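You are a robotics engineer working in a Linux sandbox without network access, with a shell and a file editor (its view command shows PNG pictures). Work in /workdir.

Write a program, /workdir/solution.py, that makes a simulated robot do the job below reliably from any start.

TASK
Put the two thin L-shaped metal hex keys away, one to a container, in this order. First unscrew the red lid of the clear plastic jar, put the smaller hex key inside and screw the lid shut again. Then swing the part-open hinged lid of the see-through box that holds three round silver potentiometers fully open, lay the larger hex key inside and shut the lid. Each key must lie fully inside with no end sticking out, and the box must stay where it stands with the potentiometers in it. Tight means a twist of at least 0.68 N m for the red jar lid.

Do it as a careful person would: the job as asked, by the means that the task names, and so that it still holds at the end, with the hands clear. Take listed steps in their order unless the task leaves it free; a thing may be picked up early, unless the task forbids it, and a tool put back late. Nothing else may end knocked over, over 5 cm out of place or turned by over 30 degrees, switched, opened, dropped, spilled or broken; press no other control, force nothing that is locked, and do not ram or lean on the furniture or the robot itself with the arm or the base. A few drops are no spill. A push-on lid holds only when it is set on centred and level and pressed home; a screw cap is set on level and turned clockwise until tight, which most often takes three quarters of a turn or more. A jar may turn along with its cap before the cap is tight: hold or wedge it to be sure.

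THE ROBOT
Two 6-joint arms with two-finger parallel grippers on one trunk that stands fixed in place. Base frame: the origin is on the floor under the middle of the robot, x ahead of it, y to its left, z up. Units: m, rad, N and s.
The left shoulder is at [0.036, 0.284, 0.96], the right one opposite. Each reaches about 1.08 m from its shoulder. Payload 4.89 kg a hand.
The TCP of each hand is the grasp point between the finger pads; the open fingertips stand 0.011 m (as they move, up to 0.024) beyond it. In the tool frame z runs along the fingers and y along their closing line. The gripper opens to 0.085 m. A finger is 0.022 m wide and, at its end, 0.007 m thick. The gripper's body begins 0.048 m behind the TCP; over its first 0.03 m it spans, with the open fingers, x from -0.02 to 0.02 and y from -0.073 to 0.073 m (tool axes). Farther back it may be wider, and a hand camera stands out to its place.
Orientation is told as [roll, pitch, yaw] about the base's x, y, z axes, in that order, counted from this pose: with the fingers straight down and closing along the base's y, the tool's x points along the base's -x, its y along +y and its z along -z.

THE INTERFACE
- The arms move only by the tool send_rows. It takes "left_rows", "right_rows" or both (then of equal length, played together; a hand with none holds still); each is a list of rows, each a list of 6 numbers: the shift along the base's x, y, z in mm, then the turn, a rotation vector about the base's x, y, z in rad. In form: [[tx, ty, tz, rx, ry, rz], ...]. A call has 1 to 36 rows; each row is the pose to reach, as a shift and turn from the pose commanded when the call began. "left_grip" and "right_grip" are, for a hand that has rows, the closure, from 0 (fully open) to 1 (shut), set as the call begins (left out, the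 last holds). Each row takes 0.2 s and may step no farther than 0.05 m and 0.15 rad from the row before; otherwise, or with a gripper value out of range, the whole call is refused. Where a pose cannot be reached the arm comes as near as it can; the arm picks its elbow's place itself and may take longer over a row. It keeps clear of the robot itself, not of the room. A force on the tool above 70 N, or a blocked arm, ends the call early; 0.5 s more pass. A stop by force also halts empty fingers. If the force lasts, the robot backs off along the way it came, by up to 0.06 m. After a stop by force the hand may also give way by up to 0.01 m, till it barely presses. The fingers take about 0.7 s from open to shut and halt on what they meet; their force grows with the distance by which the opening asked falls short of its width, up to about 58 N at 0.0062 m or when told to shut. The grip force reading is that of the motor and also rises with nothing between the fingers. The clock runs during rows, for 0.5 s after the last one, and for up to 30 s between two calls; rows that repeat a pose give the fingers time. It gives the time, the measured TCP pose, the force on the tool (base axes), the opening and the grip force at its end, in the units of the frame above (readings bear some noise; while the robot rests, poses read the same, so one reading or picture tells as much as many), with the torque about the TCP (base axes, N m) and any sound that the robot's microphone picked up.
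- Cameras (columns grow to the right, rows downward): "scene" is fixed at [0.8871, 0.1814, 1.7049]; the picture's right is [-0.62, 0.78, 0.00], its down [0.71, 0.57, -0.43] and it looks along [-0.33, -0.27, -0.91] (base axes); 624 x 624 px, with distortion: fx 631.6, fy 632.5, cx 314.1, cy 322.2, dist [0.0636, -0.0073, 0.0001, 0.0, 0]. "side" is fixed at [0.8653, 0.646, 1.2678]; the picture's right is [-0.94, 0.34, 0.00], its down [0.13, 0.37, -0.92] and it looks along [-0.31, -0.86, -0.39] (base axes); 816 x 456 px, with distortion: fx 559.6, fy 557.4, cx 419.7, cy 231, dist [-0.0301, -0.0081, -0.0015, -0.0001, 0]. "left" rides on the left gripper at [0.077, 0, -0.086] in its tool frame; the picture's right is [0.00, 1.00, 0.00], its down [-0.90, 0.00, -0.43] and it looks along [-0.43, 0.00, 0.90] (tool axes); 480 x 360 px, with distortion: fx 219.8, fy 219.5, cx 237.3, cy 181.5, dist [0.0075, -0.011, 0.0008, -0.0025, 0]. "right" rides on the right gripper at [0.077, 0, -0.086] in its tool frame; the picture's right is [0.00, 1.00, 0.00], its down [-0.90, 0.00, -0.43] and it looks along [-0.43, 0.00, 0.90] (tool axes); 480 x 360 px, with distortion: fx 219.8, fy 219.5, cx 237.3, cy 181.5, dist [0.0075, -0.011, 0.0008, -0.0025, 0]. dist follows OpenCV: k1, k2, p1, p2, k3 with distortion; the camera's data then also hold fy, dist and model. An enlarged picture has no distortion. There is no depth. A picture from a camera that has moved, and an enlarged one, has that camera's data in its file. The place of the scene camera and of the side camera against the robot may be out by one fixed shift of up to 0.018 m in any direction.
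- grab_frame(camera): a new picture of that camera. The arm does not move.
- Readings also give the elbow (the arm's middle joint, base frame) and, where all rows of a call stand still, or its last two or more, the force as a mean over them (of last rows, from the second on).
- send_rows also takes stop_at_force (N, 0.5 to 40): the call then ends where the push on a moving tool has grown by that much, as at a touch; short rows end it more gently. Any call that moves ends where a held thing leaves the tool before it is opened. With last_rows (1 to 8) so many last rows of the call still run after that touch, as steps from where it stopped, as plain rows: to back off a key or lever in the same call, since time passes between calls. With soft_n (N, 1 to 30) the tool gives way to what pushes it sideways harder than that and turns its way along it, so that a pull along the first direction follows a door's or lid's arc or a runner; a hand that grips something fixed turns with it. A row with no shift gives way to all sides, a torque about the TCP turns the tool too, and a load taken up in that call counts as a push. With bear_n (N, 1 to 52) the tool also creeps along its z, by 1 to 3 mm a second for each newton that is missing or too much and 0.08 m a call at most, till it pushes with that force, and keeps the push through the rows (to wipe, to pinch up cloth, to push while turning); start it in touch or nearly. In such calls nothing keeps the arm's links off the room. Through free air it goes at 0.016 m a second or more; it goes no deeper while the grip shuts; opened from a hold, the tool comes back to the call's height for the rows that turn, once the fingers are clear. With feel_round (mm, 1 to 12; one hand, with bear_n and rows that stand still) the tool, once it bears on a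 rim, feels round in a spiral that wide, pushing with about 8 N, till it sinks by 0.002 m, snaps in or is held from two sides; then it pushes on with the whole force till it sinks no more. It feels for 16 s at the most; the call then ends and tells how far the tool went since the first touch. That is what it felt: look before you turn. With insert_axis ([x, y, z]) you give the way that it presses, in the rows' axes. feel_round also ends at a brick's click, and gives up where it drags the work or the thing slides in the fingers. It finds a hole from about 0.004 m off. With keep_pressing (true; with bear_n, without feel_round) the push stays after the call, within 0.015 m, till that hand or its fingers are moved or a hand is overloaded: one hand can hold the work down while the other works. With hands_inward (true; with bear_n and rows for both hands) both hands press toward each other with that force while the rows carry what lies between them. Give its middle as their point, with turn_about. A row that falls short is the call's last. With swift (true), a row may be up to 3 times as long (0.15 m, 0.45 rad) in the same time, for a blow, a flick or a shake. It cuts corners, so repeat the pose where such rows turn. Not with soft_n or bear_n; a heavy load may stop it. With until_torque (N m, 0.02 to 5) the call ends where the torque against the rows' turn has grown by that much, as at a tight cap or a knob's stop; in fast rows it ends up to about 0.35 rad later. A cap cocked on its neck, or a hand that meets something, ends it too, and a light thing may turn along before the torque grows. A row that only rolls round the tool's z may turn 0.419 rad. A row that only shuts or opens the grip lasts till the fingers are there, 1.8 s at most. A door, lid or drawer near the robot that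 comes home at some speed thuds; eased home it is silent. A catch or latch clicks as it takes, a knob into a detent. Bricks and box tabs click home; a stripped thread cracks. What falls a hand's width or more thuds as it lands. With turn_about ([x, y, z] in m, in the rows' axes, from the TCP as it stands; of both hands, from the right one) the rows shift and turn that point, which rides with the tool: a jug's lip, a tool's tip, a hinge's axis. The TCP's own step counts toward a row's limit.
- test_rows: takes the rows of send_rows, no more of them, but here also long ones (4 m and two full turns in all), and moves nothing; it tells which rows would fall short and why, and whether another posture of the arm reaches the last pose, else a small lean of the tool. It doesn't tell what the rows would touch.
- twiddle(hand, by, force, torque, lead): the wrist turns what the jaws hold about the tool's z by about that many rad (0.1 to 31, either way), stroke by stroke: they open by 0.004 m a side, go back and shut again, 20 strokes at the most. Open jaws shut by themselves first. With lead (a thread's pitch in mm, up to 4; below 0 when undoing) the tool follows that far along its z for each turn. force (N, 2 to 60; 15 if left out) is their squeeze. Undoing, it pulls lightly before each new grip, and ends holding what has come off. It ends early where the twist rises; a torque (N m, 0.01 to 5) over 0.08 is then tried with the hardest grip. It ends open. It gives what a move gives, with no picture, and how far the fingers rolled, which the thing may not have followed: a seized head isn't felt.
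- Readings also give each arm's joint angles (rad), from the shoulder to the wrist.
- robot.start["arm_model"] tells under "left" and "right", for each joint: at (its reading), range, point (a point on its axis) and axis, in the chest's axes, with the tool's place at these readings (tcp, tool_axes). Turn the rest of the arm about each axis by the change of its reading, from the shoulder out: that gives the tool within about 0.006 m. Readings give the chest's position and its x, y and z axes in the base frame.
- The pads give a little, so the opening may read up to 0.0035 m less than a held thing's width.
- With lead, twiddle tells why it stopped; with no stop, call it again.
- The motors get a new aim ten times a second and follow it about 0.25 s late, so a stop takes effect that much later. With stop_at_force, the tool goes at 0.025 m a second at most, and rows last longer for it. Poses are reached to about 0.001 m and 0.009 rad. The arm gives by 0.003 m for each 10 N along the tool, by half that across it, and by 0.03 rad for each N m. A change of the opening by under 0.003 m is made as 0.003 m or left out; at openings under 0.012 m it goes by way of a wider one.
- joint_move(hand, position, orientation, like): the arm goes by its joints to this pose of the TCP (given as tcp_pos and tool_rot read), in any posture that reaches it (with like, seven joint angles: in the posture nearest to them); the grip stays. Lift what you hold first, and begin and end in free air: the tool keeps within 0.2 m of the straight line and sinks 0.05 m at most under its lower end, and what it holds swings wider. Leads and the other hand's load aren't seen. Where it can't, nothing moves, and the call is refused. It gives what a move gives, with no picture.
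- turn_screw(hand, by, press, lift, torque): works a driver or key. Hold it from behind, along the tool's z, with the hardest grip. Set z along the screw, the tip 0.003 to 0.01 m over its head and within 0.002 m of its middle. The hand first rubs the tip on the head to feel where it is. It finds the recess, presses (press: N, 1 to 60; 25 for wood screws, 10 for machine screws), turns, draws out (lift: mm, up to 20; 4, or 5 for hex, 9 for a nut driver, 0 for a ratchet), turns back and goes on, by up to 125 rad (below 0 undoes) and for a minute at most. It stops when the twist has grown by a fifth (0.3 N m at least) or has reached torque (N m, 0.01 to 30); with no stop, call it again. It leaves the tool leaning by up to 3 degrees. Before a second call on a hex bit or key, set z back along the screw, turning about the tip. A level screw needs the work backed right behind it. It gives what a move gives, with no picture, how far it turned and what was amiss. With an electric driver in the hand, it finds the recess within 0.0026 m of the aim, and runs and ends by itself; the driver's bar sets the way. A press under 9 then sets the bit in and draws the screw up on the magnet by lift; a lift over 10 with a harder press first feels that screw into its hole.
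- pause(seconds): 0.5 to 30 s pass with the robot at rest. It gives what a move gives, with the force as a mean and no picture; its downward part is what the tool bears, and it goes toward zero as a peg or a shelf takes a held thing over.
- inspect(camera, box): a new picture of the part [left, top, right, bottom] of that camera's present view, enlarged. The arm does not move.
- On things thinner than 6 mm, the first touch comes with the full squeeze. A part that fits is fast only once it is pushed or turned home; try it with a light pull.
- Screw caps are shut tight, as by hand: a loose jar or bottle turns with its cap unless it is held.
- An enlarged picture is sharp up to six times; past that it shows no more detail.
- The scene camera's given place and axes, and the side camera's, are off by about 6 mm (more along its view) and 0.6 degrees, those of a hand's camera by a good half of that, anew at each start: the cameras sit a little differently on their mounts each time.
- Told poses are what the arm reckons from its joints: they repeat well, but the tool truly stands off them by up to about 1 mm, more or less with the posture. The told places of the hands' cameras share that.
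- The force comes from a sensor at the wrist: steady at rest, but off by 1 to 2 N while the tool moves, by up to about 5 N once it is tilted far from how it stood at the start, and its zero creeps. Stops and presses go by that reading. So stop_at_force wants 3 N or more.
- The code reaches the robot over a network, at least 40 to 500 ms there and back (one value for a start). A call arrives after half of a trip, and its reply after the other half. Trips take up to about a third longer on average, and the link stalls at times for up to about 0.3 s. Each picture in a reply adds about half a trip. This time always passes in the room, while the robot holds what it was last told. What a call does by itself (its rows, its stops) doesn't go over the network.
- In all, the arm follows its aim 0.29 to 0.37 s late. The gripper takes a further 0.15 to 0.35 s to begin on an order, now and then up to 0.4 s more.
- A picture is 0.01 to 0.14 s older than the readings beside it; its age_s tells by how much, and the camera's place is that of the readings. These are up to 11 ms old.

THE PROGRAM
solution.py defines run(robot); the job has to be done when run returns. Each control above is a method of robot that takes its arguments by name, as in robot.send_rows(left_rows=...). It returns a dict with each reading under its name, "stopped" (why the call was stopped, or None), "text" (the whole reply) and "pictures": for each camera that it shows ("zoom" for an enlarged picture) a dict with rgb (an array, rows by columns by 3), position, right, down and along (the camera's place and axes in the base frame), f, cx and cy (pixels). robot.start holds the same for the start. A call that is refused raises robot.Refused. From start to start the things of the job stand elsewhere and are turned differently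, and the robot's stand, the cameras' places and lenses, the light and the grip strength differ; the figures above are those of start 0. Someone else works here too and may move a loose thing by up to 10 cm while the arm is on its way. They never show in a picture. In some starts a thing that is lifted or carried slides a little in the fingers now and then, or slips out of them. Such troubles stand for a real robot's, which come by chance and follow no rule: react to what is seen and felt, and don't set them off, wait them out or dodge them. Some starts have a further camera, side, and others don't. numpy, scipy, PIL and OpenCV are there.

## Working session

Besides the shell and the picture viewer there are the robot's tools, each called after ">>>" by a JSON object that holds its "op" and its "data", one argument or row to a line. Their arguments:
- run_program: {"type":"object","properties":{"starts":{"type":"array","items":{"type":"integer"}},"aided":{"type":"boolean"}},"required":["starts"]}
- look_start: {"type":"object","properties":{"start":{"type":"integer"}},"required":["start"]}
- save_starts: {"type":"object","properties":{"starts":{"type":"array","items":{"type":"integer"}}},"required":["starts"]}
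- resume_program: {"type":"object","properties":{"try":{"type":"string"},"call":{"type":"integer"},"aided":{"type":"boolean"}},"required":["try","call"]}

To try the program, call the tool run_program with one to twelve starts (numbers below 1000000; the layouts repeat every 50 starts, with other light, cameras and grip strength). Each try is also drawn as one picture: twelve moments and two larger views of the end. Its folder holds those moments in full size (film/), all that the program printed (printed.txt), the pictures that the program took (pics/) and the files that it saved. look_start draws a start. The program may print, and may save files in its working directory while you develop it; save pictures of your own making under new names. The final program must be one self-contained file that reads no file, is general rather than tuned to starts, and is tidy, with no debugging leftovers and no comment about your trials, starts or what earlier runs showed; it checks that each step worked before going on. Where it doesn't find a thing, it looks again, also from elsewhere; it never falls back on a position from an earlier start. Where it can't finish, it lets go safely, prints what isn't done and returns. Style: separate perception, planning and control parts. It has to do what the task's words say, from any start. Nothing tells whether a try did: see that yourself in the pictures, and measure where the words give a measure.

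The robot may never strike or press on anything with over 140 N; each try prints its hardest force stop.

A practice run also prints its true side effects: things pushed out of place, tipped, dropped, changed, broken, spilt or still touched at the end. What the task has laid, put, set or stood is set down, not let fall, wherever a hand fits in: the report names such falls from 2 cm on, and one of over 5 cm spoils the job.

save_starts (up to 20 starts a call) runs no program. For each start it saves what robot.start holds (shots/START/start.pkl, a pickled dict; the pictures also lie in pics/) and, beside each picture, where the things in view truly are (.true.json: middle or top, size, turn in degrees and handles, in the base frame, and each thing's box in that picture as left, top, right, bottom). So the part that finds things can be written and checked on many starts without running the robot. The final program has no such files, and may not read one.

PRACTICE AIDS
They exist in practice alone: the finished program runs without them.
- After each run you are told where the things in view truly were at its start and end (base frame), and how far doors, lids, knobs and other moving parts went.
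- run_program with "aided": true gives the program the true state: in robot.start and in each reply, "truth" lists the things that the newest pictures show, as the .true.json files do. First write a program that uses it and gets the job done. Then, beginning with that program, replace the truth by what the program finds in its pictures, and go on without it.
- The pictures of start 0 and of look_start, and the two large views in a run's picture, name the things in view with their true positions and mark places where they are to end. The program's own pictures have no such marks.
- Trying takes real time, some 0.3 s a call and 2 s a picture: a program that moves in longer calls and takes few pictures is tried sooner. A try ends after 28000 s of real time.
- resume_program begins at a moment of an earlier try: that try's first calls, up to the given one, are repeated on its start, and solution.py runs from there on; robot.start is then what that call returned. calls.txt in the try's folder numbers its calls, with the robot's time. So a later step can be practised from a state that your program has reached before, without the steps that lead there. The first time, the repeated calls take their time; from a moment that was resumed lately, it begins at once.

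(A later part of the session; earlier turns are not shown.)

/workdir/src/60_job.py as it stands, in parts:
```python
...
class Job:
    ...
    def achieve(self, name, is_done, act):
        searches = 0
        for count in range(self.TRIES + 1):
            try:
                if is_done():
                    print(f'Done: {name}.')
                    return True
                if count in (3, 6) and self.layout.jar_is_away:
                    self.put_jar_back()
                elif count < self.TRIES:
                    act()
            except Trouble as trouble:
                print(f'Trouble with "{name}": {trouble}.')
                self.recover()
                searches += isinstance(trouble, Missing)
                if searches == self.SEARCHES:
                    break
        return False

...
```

>>> {"op": "run_program", "data": {
  "starts": [55,58,65,72,76,77,89,96,97,98],
  "aided": true
}}

```text
start 55: the program ran to its end; ended at 686 s after 252 calls; force stops 0; side effects: pot tipped; picture: runs/026_start55/film.png
truly, at the start (base frame, m): plastic jar middle [0.82, -0.12, 0.903], turned -90.0 degrees; small hex key middle [0.709, 0.093, 0.862], turned -179.0 degrees; clear box lid middle [0.831, 0.08, 0.922], turned to 49.7 degrees (shut 0.0, open 120.0); large hex key middle [0.851, -0.028, 0.862], turned 30.0 degrees; clear parts box middle [0.82, 0.08, 0.878], turned -90.0 degrees; potentiometer shaft middle [0.823, 0.112, 0.887], turned to -0.0 degrees (shut 0.0, open 300.0); potentiometer shaft middle [0.823, 0.081, 0.887], turned to 0.0 degrees (shut 0.0, open 300.0); tape hook middle [0.743, 0.402, 0.872], slid to -0.0 (shut 0.0, open 0.045); volume potentiometer middle [0.82, 0.112, 0.873], turned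 -90.0 degrees; volume potentiometer middle [0.82, 0.08, 0.873], turned -82.0 degrees
truly, at the end (base frame, m): plastic jar middle [0.82, -0.122, 0.903], turned -93.0 degrees; small hex key middle [0.831, -0.131, 0.866], turned 136.0 degrees; clear box lid middle [0.819, 0.08, 0.898], turned to -0.0 degrees (shut 0.0, open 120.0); large hex key middle [0.816, 0.104, 0.877], turned -143.0 degrees; clear parts box middle [0.82, 0.08, 0.878], turned -90.0 degrees; long clamp handle middle [0.603, 0.677, 1.015], turned to -100.0 degrees (shut -540.0, open 1440.0); vice jaw middle [0.621, 0.47, 0.812], slid to -0.0 (shut 0.0, open 0.1); tape hook middle [0.743, 0.402, 0.872], slid to -0.0 (shut 0.0, open 0.045)
truly, parts that move: clear box lid turns from 0 (shut) to 120 (open) degrees: 49.7 at the start, -0 to 120 on the way, -0 at the end; potentiometer shaft turns from 0 (shut) to 300 (open) degrees: -0 at the start, -0 to -0 on the way, 0 at the end; potentiometer shaft turns from 0 (shut) to 300 (open) degrees: 0 at the start, 0 to 0 on the way, 0 at the end; tape hook slides from 0 (shut) to 45 (open) mm: -0 at the start, -0 to -0 on the way, -0 at the end; long clamp handle turns from -540 (shut) to 1440 (open) degrees: -100 at the start, -100 to -100 on the way, -100 at the end; long clamp jaw slides from -3 (shut) to 8 (open) mm: -0.5 at the start, -0.5 to -0.5 on the way, -0.5 at the end; vice jaw slides from 0 (shut) to 100 (open) mm: -0 at the start, -0 to -0 on the way, -0 at the end; router switch turns from -12 (shut) to 12 (open) degrees: -12 at the start, -12 to -12 on the way, -12 at the end

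start 58: the program ran to its end; ended at 759 s after 297 calls; force stops 0; side effects: none; picture: runs/026_start58/film.png
truly, at the start (base frame, m): plastic jar middle [0.82, -0.22, 0.903], turned -90.0 degrees; small hex key middle [0.768, -0.347, 0.862], turned -31.0 degrees; clear box lid middle [0.831, -0.02, 0.922], turned to 49.7 degrees (shut 0.0, open 120.0); large hex key middle [0.895, 0.082, 0.862], turned 7.0 degrees; clear parts box middle [0.82, -0.02, 0.878], turned -90.0 degrees; tape hook middle [0.743, 0.302, 0.872], slid to -0.0 (shut 0.0, open 0.045); red jar lid middle [0.82, -0.22, 0.94], turned -90.0 degrees; small tape measure middle [0.765, 0.334, 0.873], turned -90.0 degrees; vice jaw middle [0.621, 0.37, 0.812], slid to -0.0 (shut 0.0, open 0.1); volume potentiometer middle [0.82, 0.012, 0.873], turned -90.0 degrees; potentiometer shaft middle [0.823, -0.019, 0.887], turned to 0.0 degrees (shut 0.0, open 300.0); long clamp handle middle [0.603, 0.577, 1.015], turned to -100.0 degrees (shut -540.0, open 1440.0)
truly, at the end (base frame, m): plastic jar middle [0.82, -0.221, 0.903], turned -92.0 degrees; small hex key middle [0.838, -0.216, 0.866], turned 168.0 degrees; clear box lid middle [0.819, -0.02, 0.898], turned to -0.0 degrees (shut 0.0, open 120.0); large hex key middle [0.819, -0.025, 0.874], turned 110.0 degrees; clear parts box middle [0.82, -0.02, 0.878], turned -90.0 degrees; long clamp handle middle [0.603, 0.577, 1.015], turned to -100.0 degrees (shut -540.0, open 1440.0); long clamp head middle [0.611, 0.57, 0.947], slid to 0.0 (shut -0.04, open 0.039); long clamp jaw middle [0.596, 0.58, 0.911], slid to -0.0005 (shut -0.003, open 0.008); long bass pickup middle [0.448, 0.766, 0.929], turned -90.0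 degrees; black bass bridge middle [0.396, 0.728, 0.915], turned -87.0 degrees; vice jaw middle [0.621, 0.37, 0.812], slid to -0.0 (shut 0.0, open 0.1); long bar clamp middle [0.586, 0.594, 0.8], turned -90.0 degrees; oak routing template middle [0.547, 0.768, 0.912], turned -90.0 degrees; bass guitar body middle [0.555, 0.729, 0.893], turned -90.0 degrees
truly, parts that move: clear box lid turns from 0 (shut) to 120 (open) degrees: 49.7 at the start, -0 to 120 on the way, -0 at the end; tape hook slides from 0 (shut) to 45 (open) mm: -0 at the start, -0 to -0 on the way, -0 at the end; vice jaw slides from 0 (shut) to 100 (open) mm: -0 at the start, -0 to -0 on the way, -0 at the end; potentiometer shaft turns from 0 (shut) to 300 (open) degrees: 0 at the start, 0 to 0 on the way, 0 at the end; long clamp handle turns from -540 (shut) to 1440 (open) degrees: -100 at the start, -100 to -100 on the way, -100 at the end; long clamp head slides from -40 (shut) to 39 (open) mm: 0 at the start, 0 to 0 on the way, 0 at the end; long clamp jaw slides from -3 (shut) to 8 (open) mm: -0.5 at the start, -0.5 to -0.5 on the way, -0.5 at the end; potentiometer shaft turns from 0 (shut) to 300 (open) degrees: 0 at the start, 0 to 0 on the way, 0 at the end

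start 65: the program ran to its end; ended at 596 s after 197 calls; force stops 0; side effects: none; picture: runs/026_start65/film.png
truly, at the start (base frame, m): plastic jar middle [0.82, -0.12, 0.903], turned -90.0 degrees; small hex key middle [0.894, 0.079, 0.862], turned 38.0 degrees; clear box lid middle [0.831, 0.08, 0.922], turned to 49.7 degrees (shut 0.0, open 120.0); large hex key middle [0.734, 0.243, 0.862], turned 5.0 degrees; clear parts box middle [0.82, 0.08, 0.878], turned -90.0 degrees; tape hook middle [0.743, 0.402, 0.872], slid to -0.0 (shut 0.0, open 0.045)
truly, at the end (base frame, m): plastic jar middle [0.82, -0.12, 0.903], turned -90.0 degrees; small hex key middle [0.894, 0.079, 0.862], turned 38.0 degrees; clear box lid middle [0.831, 0.08, 0.922], turned to 49.7 degrees (shut 0.0, open 120.0); large hex key middle [0.734, 0.243, 0.862], turned 5.0 degrees; clear parts box middle [0.82, 0.08, 0.878], turned -90.0 degrees; vice jaw middle [0.621, 0.47, 0.812], slid to -0.0 (shut 0.0, open 0.1); tape hook middle [0.743, 0.402, 0.872], slid to -0.0 (shut 0.0, open 0.045)
truly, parts that move: clear box lid turns from 0 (shut) to 120 (open) degrees: 49.7 at the start, 49.7 to 49.7 on the way, 49.7 at the end; tape hook slides from 0 (shut) to 45 (open) mm: -0 at the start, -0 to -0 on the way, -0 at the end; long clamp head slides from -40 (shut) to 39 (open) mm: 0 at the start, 0 to 0 on the way, 0 at the end; long clamp jaw slides from -3 (shut) to 8 (open) mm: -0.5 at the start, -0.5 to -0.5 on the way, -0.5 at the end; vice jaw slides from 0 (shut) to 100 (open) mm: -0 at the start, -0 to -0 on the way, -0 at the end; potentiometer shaft turns from 0 (shut) to 300 (open) degrees: -0 at the start, -0 to -0 on the way, -0 at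 the end; potentiometer shaft turns from 0 (shut) to 300 (open) degrees: 0 at the start, 0 to 0 on the way, 0 at the end; potentiometer shaft turns from 0 (shut) to 300 (open) degrees: -0 at the start, -0 to -0 on the way, -0 at the end

start 72: the program ran to its end; ended at 614 s after 251 calls; force stops 0; side effects: none; picture: runs/026_start72/film.png
truly, at the start (base frame, m): plastic jar middle [0.87, -0.17, 0.903], turned -90.0 degrees; small hex key middle [0.935, 0.108, 0.862], turned 13.0 degrees; clear box lid middle [0.881, 0.03, 0.922], turned to 49.7 degrees (shut 0.0, open 120.0); large hex key middle [0.887, 0.175, 0.862], turned -138.0 degrees; clear parts box middle [0.87, 0.03, 0.878], turned -90.0 degrees; tape hook middle [0.793, 0.352, 0.872], slid to -0.0 (shut 0.0, open 0.045); vice jaw middle [0.671, 0.42, 0.812], slid to -0.0 (shut 0.0, open 0.1); long clamp handle middle [0.653, 0.627, 1.015], turned to -100.0 degrees (shut -540.0, open 1440.0)
truly, at the end (base frame, m): plastic jar middle [0.869, -0.171, 0.903], turned -95.0 degrees; small hex key middle [0.853, -0.161, 0.866], turned -58.0 degrees; clear box lid middle [0.869, 0.03, 0.898], turned to -0.0 degrees (shut 0.0, open 120.0); large hex key middle [0.866, 0.03, 0.877], turned 120.0 degrees; clear parts box middle [0.87, 0.03, 0.878], turned -90.0 degrees; vice jaw middle [0.671, 0.42, 0.812], slid to -0.0 (shut 0.0, open 0.1)
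truly, parts that move: clear box lid turns from 0 (shut) to 120 (open) degrees: 49.7 at the start, -0 to 119.9 on the way, -0 at the end; tape hook slides from 0 (shut) to 45 (open) mm: -0 at the start, -0 to -0 on the way, -0 at the end; vice jaw slides from 0 (shut) to 100 (open) mm: -0 at the start, -0 to -0 on the way, -0 at the end; long clamp handle turns from -540 (shut) to 1440 (open) degrees: -100 at the start, -100 to -100 on the way, -100 at the end; long clamp head slides from -40 (shut) to 39 (open) mm: 0 at the start, 0 to 0 on the way, 0 at the end; long clamp jaw slides from -3 (shut) to 8 (open) mm: -0.5 at the start, -0.5 to -0.5 on the way, -0.5 at the end; potentiometer shaft turns from 0 (shut) to 300 (open) degrees: -0 at the start, -0 to -0 on the way, 0 at the end; potentiometer shaft turns from 0 (shut) to 300 (open) degrees: 0 at the start, 0 to 0 on the way, 0 at the end

start 76: the program ran to its end; ended at 769 s after 288 calls; force stops 0; side effects: none; picture: runs/026_start76/film.png
truly, at the start (base frame, m): plastic jar middle [0.77, -0.12, 0.903], turned -90.0 degrees; small hex key middle [0.871, -0.07, 0.862], turned -25.0 degrees; clear box lid middle [0.781, 0.08, 0.922], turned to 49.7 degrees (shut 0.0, open 120.0); large hex key middle [0.849, 0.169, 0.862], turned 168.0 degrees; clear parts box middle [0.77, 0.08, 0.878], turned -90.0 degrees; tape hook middle [0.693, 0.402, 0.872], slid to -0.0 (shut 0.0, open 0.045); potentiometer shaft middle [0.773, 0.112, 0.887], turned to -0.0 degrees (shut 0.0, open 300.0); potentiometer shaft middle [0.773, 0.081, 0.887], turned to 0.0 degrees (shut 0.0, open 300.0); volume potentiometer middle [0.77, 0.112, 0.873], turned -90.0 degrees; small tape measure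 middle [0.715, 0.434, 0.873], turned -90.0 degrees; potentiometer shaft middle [0.773, 0.05, 0.887], turned to -0.0 degrees (shut 0.0, open 300.0); volume potentiometer middle [0.77, 0.08, 0.873], turned -82.0 degrees; volume potentiometer middle [0.77, 0.049, 0.873], turned -74.0 degrees; red jar lid middle [0.77, -0.12, 0.94], turned -90.0 degrees; vice jaw middle [0.571, 0.47, 0.812], slid to -0.0 (shut 0.0, open 0.1)
truly, at the end (base frame, m): plastic jar middle [0.77, -0.121, 0.903], turned -90.0 degrees; small hex key middle [0.748, -0.121, 0.866], turned -38.0 degrees; clear box lid middle [0.781, 0.08, 0.922], turned to 49.7 degrees (shut 0.0, open 120.0); large hex key middle [0.849, 0.169, 0.862], turned 168.0 degrees; clear parts box middle [0.77, 0.08, 0.878], turned -90.0 degrees; vice jaw middle [0.571, 0.47, 0.812], slid to -0.0 (shut 0.0, open 0.1); tape hook middle [0.693, 0.402, 0.872], slid to -0.0 (shut 0.0, open 0.045); small tape measure middle [0.715, 0.434, 0.873], turned -90.0 degrees; vice handle middle [0.57, 0.462, 0.767], turned to -0.0 degrees (shut 0.0, open 4500.0)
truly, parts that move: clear box lid turns from 0 (shut) to 120 (open) degrees: 49.7 at the start, 49.7 to 49.7 on the way, 49.7 at the end; tape hook slides from 0 (shut) to 45 (open) mm: -0 at the start, -0 to -0 on the way, -0 at the end; potentiometer shaft turns from 0 (shut) to 300 (open) degrees: -0 at the start, -0 to -0 on the way, -0 at the end; potentiometer shaft turns from 0 (shut) to 300 (open) degrees: 0 at the start, 0 to 0 on the way, 0 at the end; potentiometer shaft turns from 0 (shut) to 300 (open) degrees: -0 at the start, -0 to -0 on the way, -0 at the end; vice jaw slides from 0 (shut) to 100 (open) mm: -0 at the start, -0 to -0 on the way, -0 at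 the end; long clamp jaw slides from -3 (shut) to 8 (open) mm: -0.5 at the start, -0.5 to -0.5 on the way, -0.5 at the end; vice handle turns from 0 (shut) to 4500 (open) degrees: -0 at the start, -0 to -0 on the way, -0 at the end

start 77: the program ran to its end; ended at 688 s after 268 calls; force stops 0; side effects: none; picture: runs/026_start77/film.png
truly, at the start (base frame, m): plastic jar middle [0.82, -0.12, 0.903], turned -90.0 degrees; small hex key middle [0.898, 0.052, 0.862], turned 156.0 degrees; clear box lid middle [0.831, 0.08, 0.922], turned to 49.7 degrees (shut 0.0, open 120.0); large hex key middle [0.723, 0.209, 0.862], turned 141.0 degrees; clear parts box middle [0.82, 0.08, 0.878], turned -90.0 degrees; red jar lid middle [0.82, -0.12, 0.94], turned -90.0 degrees
truly, at the end (base frame, m): plastic jar middle [0.82, -0.122, 0.903], turned -92.0 degrees; small hex key middle [0.802, -0.129, 0.866], turned 56.0 degrees; clear box lid middle [0.819, 0.08, 0.898], turned to -0.0 degrees (shut 0.0, open 120.0); large hex key middle [0.817, 0.075, 0.874], turned 111.0 degrees; clear parts box middle [0.82, 0.08, 0.878], turned -90.0 degrees; vice jaw middle [0.621, 0.47, 0.812], slid to -0.0 (shut 0.0, open 0.1); tape hook middle [0.743, 0.403, 0.872], slid to -0.0 (shut 0.0, open 0.045)
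truly, parts that move: clear box lid turns from 0 (shut) to 120 (open) degrees: 49.7 at the start, -0 to 120 on the way, -0 at the end; long clamp head slides from -40 (shut) to 39 (open) mm: 0 at the start, 0 to 0 on the way, 0 at the end; long clamp jaw slides from -3 (shut) to 8 (open) mm: -0.5 at the start, -0.5 to -0.5 on the way, -0.5 at the end; vice jaw slides from 0 (shut) to 100 (open) mm: -0 at the start, -0 to -0 on the way, -0 at the end; potentiometer shaft turns from 0 (shut) to 300 (open) degrees: -0 at the start, -0 to -0 on the way, 0 at the end; potentiometer shaft turns from 0 (shut) to 300 (open) degrees: 0 at the start, 0 to 0 on the way, 0 at the end; potentiometer shaft turns from 0 (shut) to 300 (open) degrees: -0 at the start, -0 to -0 on the way, 0 at the end; router switch turns from -12 (shut) to 12 (open) degrees: -12 at the start, -12 to -12 on the way, -12 at the end

start 89: the program ran to its end; ended at 563 s after 241 calls; force stops 0; side effects: none; picture: runs/026_start89/film.png
truly, at the start (base frame, m): plastic jar middle [0.82, -0.17, 0.903], turned -90.0 degrees; small hex key middle [0.838, 0.127, 0.862], turned -158.0 degrees; clear box lid middle [0.831, 0.03, 0.922], turned to 49.7 degrees (shut 0.0, open 120.0); large hex key middle [0.678, -0.026, 0.862], turned 179.0 degrees; clear parts box middle [0.82, 0.03, 0.878], turned -90.0 degrees; tape hook middle [0.743, 0.352, 0.872], slid to -0.0 (shut 0.0, open 0.045); small tape measure middle [0.765, 0.384, 0.873], turned -90.0 degrees; vice jaw middle [0.621, 0.42, 0.812], slid to -0.0 (shut 0.0, open 0.1); potentiometer shaft middle [0.823, 0.062, 0.887], turned to -0.0 degrees (shut 0.0, open 300.0); volume potentiometer middle [0.82, 0.062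, 0.873], turned -90.0 degrees; potentiometer shaft middle [0.823, 0.031, 0.887], turned to 0.0 degrees (shut 0.0, open 300.0)
truly, at the end (base frame, m): plastic jar middle [0.82, -0.172, 0.903], turned -93.0 degrees; small hex key middle [0.837, -0.176, 0.866], turned 137.0 degrees; clear box lid middle [0.819, 0.03, 0.898], turned to -0.0 degrees (shut 0.0, open 120.0); large hex key middle [0.816, 0.022, 0.877], turned 113.0 degrees; clear parts box middle [0.82, 0.03, 0.878], turned -90.0 degrees; vice jaw middle [0.621, 0.42, 0.812], slid to -0.0 (shut 0.0, open 0.1); tape hook middle [0.743, 0.352, 0.872], slid to -0.0 (shut 0.0, open 0.045)
truly, parts that move: clear box lid turns from 0 (shut) to 120 (open) degrees: 49.7 at the start, -0 to 120 on the way, -0 at the end; tape hook slides from 0 (shut) to 45 (open) mm: -0 at the start, -0 to -0 on the way, -0 at the end; vice jaw slides from 0 (shut) to 100 (open) mm: -0 at the start, -0 to -0 on the way, -0 at the end; potentiometer shaft turns from 0 (shut) to 300 (open) degrees: -0 at the start, -0 to -0 on the way, 0 at the end; potentiometer shaft turns from 0 (shut) to 300 (open) degrees: 0 at the start, 0 to 0 on the way, 0 at the end; long clamp head slides from -40 (shut) to 39 (open) mm: 0 at the start, 0 to 0 on the way, 0 at the end; long clamp jaw slides from -3 (shut) to 8 (open) mm: -0.5 at the start, -0.5 to -0.5 on the way, -0.5 at the end; potentiometer shaft turns from 0 (shut) to 300 (open) degrees: -0 at the start, -0 to -0 on the way, 0 at the end

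start 96: the program ran to its end; ended at 538 s after 244 calls; force stops 0; side effects: none; picture: runs/026_start96/film.png
truly, at the start (base frame, m): plastic jar middle [0.82, -0.22, 0.903], turned -90.0 degrees; small hex key middle [0.812, -0.337, 0.862], turned -73.0 degrees; clear box lid middle [0.831, -0.02, 0.922], turned to 49.7 degrees (shut 0.0, open 120.0); large hex key middle [0.825, 0.099, 0.862], turned -69.0 degrees; clear parts box middle [0.82, -0.02, 0.878], turned -90.0 degrees; red jar lid middle [0.82, -0.22, 0.94], turned -90.0 degrees
truly, at the end (base frame, m): plastic jar middle [0.82, -0.22, 0.903], turned -92.0 degrees; small hex key middle [0.841, -0.219, 0.866], turned 151.0 degrees; clear box lid middle [0.819, -0.02, 0.898], turned to -0.0 degrees (shut 0.0, open 120.0); large hex key middle [0.818, -0.026, 0.874], turned 117.0 degrees; clear parts box middle [0.82, -0.02, 0.878], turned -90.0 degrees; long clamp handle middle [0.603, 0.577, 1.015], turned to -100.0 degrees (shut -540.0, open 1440.0); long clamp head middle [0.611, 0.57, 0.947], slid to 0.0 (shut -0.04, open 0.039); long clamp jaw middle [0.596, 0.58, 0.911], slid to -0.0005 (shut -0.003, open 0.008); long bass pickup middle [0.448, 0.766, 0.929], turned -90.0 degrees; black bass bridge middle [0.396, 0.728, 0.915], turned -87.0 degrees; vice jaw middle [0.621, 0.37, 0.812], slid to -0.0 (shut 0.0, open 0.1); long bar clamp middle [0.586, 0.594, 0.8], turned -90.0 degrees; oak routing template middle [0.547, 0.768, 0.912], turned -90.0 degrees; bass guitar body middle [0.555, 0.729, 0.893], turned -90.0 degrees
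truly, parts that move: clear box lid turns from 0 (shut) to 120 (open) degrees: 49.7 at the start, -0 to 120 on the way, -0 at the end; long clamp handle turns from -540 (shut) to 1440 (open) degrees: -100 at the start, -100 to -100 on the way, -100 at the end; long clamp head slides from -40 (shut) to 39 (open) mm: 0 at the start, 0 to 0 on the way, 0 at the end; long clamp jaw slides from -3 (shut) to 8 (open) mm: -0.5 at the start, -0.5 to -0.5 on the way, -0.5 at the end; vice jaw slides from 0 (shut) to 100 (open) mm: -0 at the start, -0 to -0 on the way, -0 at the end; potentiometer shaft turns from 0 (shut) to 300 (open) degrees: -0 at the start, -0 to -0 on the way, 0 at the end; tape hook slides from 0 (shut) to 45 (open) mm: -0 at the start, -0 to -0 on the way, -0 at the end; potentiometer shaft turns from 0 (shut) to 300 (open) degrees: 0 at the start, 0 to 0 on the way, 0 at the end

start 97: the program ran to its end; ended at 655 s after 278 calls; force stops 0; side effects: none; picture: runs/026_start97/film.png
truly, at the start (base frame, m): plastic jar middle [0.82, -0.17, 0.903], turned -90.0 degrees; small hex key middle [0.806, 0.142, 0.862], turned -150.0 degrees; clear box lid middle [0.831, 0.03, 0.922], turned to 49.7 degrees (shut 0.0, open 120.0); large hex key middle [0.883, 0.141, 0.862], turned 117.0 degrees; clear parts box middle [0.82, 0.03, 0.878], turned -90.0 degrees; red jar lid middle [0.82, -0.17, 0.94], turned -90.0 degrees
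truly, at the end (base frame, m): plastic jar middle [0.82, -0.171, 0.903], turned -93.0 degrees; small hex key middle [0.827, -0.171, 0.866], turned -78.0 degrees; clear box lid middle [0.819, 0.03, 0.898], turned to -0.0 degrees (shut 0.0, open 120.0); large hex key middle [0.818, 0.025, 0.874], turned 116.0 degrees; clear parts box middle [0.82, 0.03, 0.878], turned -90.0 degrees; vice jaw middle [0.621, 0.42, 0.812], slid to -0.0 (shut 0.0, open 0.1)
truly, parts that move: clear box lid turns from 0 (shut) to 120 (open) degrees: 49.7 at the start, -0 to 120 on the way, -0 at the end; long clamp handle turns from -540 (shut) to 1440 (open) degrees: -100 at the start, -100 to -100 on the way, -100 at the end; long clamp head slides from -40 (shut) to 39 (open) mm: 0 at the start, 0 to 0 on the way, 0 at the end; long clamp jaw slides from -3 (shut) to 8 (open) mm: -0.5 at the start, -0.5 to -0.5 on the way, -0.5 at the end; vice jaw slides from 0 (shut) to 100 (open) mm: -0 at the start, -0 to -0 on the way, -0 at the end; potentiometer shaft turns from 0 (shut) to 300 (open) degrees: -0 at the start, -0 to -0 on the way, 0 at the end; potentiometer shaft turns from 0 (shut) to 300 (open) degrees: 0 at the start, 0 to 0 on the way, 0 at the end; potentiometer shaft turns from 0 (shut) to 300 (open) degrees: -0 at the start, -0 to -0 on the way, 0 at the end

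start 98: the program ran to its end; ended at 518 s after 230 calls; force stops 0; side effects: none; picture: runs/026_start98/film.png
truly, at the start (base frame, m): plastic jar middle [0.82, -0.17, 0.903], turned -90.0 degrees; small hex key middle [0.899, -0.152, 0.862], turned -12.0 degrees; clear box lid middle [0.831, 0.03, 0.922], turned to 49.7 degrees (shut 0.0, open 120.0); large hex key middle [0.803, 0.135, 0.862], turned -82.0 degrees; clear parts box middle [0.82, 0.03, 0.878], turned -90.0 degrees; tape hook middle [0.743, 0.352, 0.872], slid to -0.0 (shut 0.0, open 0.045); small tape measure middle [0.765, 0.384, 0.873], turned -90.0 degrees; vice jaw middle [0.621, 0.42, 0.812], slid to -0.0 (shut 0.0, open 0.1)
truly, at the end (base frame, m): plastic jar middle [0.82, -0.174, 0.903], turned -93.0 degrees; small hex key middle [0.824, -0.181, 0.866], turned -148.0 degrees; clear box lid middle [0.817, 0.03, 0.898], turned to -0.0 degrees (shut 0.0, open 120.0); large hex key middle [0.811, 0.026, 0.874], turned 120.0 degrees; clear parts box middle [0.818, 0.03, 0.878], turned -91.0 degrees; vice jaw middle [0.621, 0.42, 0.812], slid to -0.0 (shut 0.0, open 0.1)
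truly, parts that move: clear box lid turns from 0 (shut) to 120 (open) degrees: 49.7 at the start, -0 to 119.2 on the way, -0 at the end; tape hook slides from 0 (shut) to 45 (open) mm: -0 at the start, -0 to -0 on the way, -0 at the end; vice jaw slides from 0 (shut) to 100 (open) mm: -0 at the start, -0 to -0 on the way, -0 at the end; long clamp head slides from -40 (shut) to 39 (open) mm: 0 at the start, 0 to 0 on the way, 0 at the end; long clamp jaw slides from -3 (shut) to 8 (open) mm: -0.5 at the start, -0.5 to -0.5 on the way, -0.5 at the end; potentiometer shaft turns from 0 (shut) to 300 (open) degrees: -0 at the start, -0 to -0 on the way, 0 at the end; potentiometer shaft turns from 0 (shut) to 300 (open) degrees: 0 at the start, 0 to 0 on the way, 0 at the end; potentiometer shaft turns from 0 (shut) to 300 (open) degrees: -0 at the start, -0 to -0 on the way, 0 at the end
```

```bash
cd /workdir; for s in 55 58 65 72 76 77 89 96 97 98; do echo == $s; cat runs/026_start$s/out.txt | sed 's/ hex key//; s/Trouble with/T/; s/Done: \(.\{8\}\).*/D:\1/' | cut -c1-130 | awk '{k=$0; sub(/^#[0-9]+ /,"",k)} !(k in s){s[k]=1; print}' | tr '\n' '|'; echo; done
```

```text
== 55
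#46 D:find the|#55 holder sees [-0.5 -1.9 89. ]|#93 D:open the|#107 hover look 2.3 2.23|#136 changed 460|#136 D:put the |#143 holder sees [-1.8 -1.1 69. ]|#170 bound in stroke 2|#187 D:screw th|#190 flap 49.0|#196 flap 120.0|#209 hover look 6.1 7.3|#225 askew score 0.18|#225 askew large [0.8549, -0.0237, 0.8592] 0.061 None|#242 changed 910|#242 D:lay the |#248 pressed at 0.039808411098961716|#251 flap 2.5|#251 D:shut the|#252 D:draw the|
== 58
#54 D:find the|#62 holder sees [-2.7  0.9 89. ]|#100 D:open the|#110 hover look 2.8 2.01|#139 changed 446|#139 D:put the |#146 holder sees [-2.9  1.2 69. ]|#174 bound in stroke 2|#191 D:screw th|#193 flap 48.8|#199 flap 120.0|#210 hover look None 3.94|#226 askew score 0.33|#226 askew large [0.8989, 0.0861, 0.8595] 0.061 None|#246 hover look 2.7 2.24|#253 T "lay the large key into the box": the right hand did not get to [ 0.81  -0.026  0.929]: stopped in row 7 (right hand): the |#270 hover look 2.0 2.26|#285 changed 558|#285 D:lay the |#292 pressed at 0.03983070156029722|#295 flap 0.0|#295 D:shut the|#297 D:draw the|
== 65
#42 D:find the|#52 holder sees [-9.2  1.8 89. ]|#52 T "open the jar": the jar is not where it was.|#62 holder sees [-8.7  1.7 89. ]|#72 holder sees [-8.7  1.6 89. ]|#82 holder sees [-8.3  2.1 89. ]|#92 holder sees [-8.3  1.3 89. ]|#102 holder sees [-8.8  1.5 89. ]|#112 holder sees [-8.9  1.6 89. ]|#122 holder sees [-8.7  1.9 89. ]|#132 holder sees [-8.8  1.3 89. ]|#142 holder sees [-8.4  1.9 89. ]|#152 holder sees [-8.9  1.9 89. ]|#162 holder sees [-8.3  1.6 89. ]|#172 holder sees [-8.5  1.4 89. ]|#192 holder sees [-8.6  1.1 89. ]|#196 Not done: open the jar, put the small key into the jar, screw the jar shut, open the box, lay the large key into the box, shu|#197 D:draw the|
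== 72
#43 D:find the|#53 holder sees [-3.9 -0.5 89. ]|#91 D:open the|#104 hover look 1.8 7.43|#125 hover look 1.3 2.32|#155 changed 417|#155 D:put the |#162 holder sees [-3.1 -0.2 69. ]|#191 bound in stroke 2|#208 D:screw th|#212 flap 48.1|#218 flap 120.0|#226 hover look 1.7 2.55|#240 changed 467|#240 D:lay the |#246 pressed at 0.038338267705853024|#249 flap 0.9|#249 D:shut the|#251 D:draw the|
== 76
#60 D:find the|#68 holder sees [-1.7 -1.3 89. ]|#105 D:open the|#122 askew score 0.61|#122 askew small [0.8742, -0.0685, 0.8601] 0.061 [ 0.918 -0.052  0.875]|#124 T "put the small key into the jar": no free way for the right arm to [ 0.902 -0.05   0.938].|#139 askew score 0.54|#139 askew small [0.9175, -0.0518, 0.8601] 0.061 [ 0.876 -0.069  0.864]|#159 hover look 1.4 2.04|#219 T "put the small key into the jar": the small is not to be seen.|#287 Not done: put the small key into the jar, screw the jar shut, open the box, lay the large key into the box, shut the box|#288 D:draw the|
== 77
#42 D:find the|#52 holder sees [-0.7 -0.7 89. ]|#89 D:open the|#103 hover look 1.7 4.26|#123 hover look 2.0 2.1|#130 T "put the small key into the jar": the right hand did not get to [ 0.796 -0.295  0.918]: stopped in row 4 (right hand): the |#145 hover look 2.5 3.01|#177 changed 438|#177 D:put the |#184 holder sees [-1.3 -0.5 69. ]|#211 bound in stroke 2|#228 D:screw th|#231 flap 48.7|#237 flap 120.0|#245 hover look 0.7 1.89|#258 changed 600|#258 D:lay the |#264 pressed at 0.0394182430736314|#267 flap 0.8|#267 D:shut the|#268 D:draw the|
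== 89
#42 D:find the|#51 holder sees [-0.6 -1.7 89. ]|#88 D:open the|#100 hover look 4.2 3.11|#120 hover look 2.0 2.31|#149 changed 448|#149 D:put the |#156 holder sees [-0.8 -1.2 69. ]|#183 bound in stroke 2|#200 D:screw th|#203 flap 48.5|#209 flap 120.0|#217 hover look 3.4 2.03|#230 changed 618|#230 D:lay the |#236 pressed at 0.03909140706723113|#239 flap 0.0|#239 D:shut the|#241 D:draw the|
== 96
#44 D:find the|#52 holder sees [-2.1 -0.3 89. ]|#90 D:open the|#100 hover look 3.4 2.11|#128 changed 350|#128 D:put the |#135 holder sees [-2.4 -0.3 69. ]|#163 bound in stroke 2|#180 D:screw th|#182 flap 48.5|#188 flap 120.0|#198 hover look 3.5 2.18|#219 hover look 1.5 2.24|#233 changed 544|#233 D:lay the |#239 pressed at 0.03870067955528733|#242 flap 2.5|#242 D:shut the|#244 D:draw the|
== 97
#43 D:find the|#52 holder sees [ 0.1 -0.2 89. ]|#89 D:open the|#103 hover look 3.1 4.27|#109 T "put the small key into the jar": the small is not in the right hand.|#133 hover look 54.8 9.51|#148 askew score 0.62|#148 askew small [0.8469, 0.1016, 0.8589] 0.061 [0.848 0.099 0.86 ]|#183 changed 430|#183 D:put the |#190 holder sees [-0.2  0.6 69. ]|#217 bound in stroke 2|#234 D:screw th|#236 flap 48.8|#245 flap 120.0|#253 hover look 1.2 2.54|#267 changed 518|#267 D:lay the |#273 pressed at 0.03984472733184774|#276 flap 1.7|#276 D:shut the|#278 D:draw the|
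== 98
#45 D:find the|#53 holder sees [-0.5 -3.2 89. ]|#91 D:open the|#103 hover look 1.9 4.58|#135 changed 442|#135 D:put the |#142 holder sees [-1.3 -2.1 69. ]|#169 bound in stroke 2|#186 D:screw th|#188 flap 48.7|#197 flap 120.0|#205 hover look 3.7 2.8|#219 changed 864|#219 D:lay the |#225 pressed at 0.03902037847948536|#228 flap 0.9|#228 D:shut the|#230 D:draw the|
```

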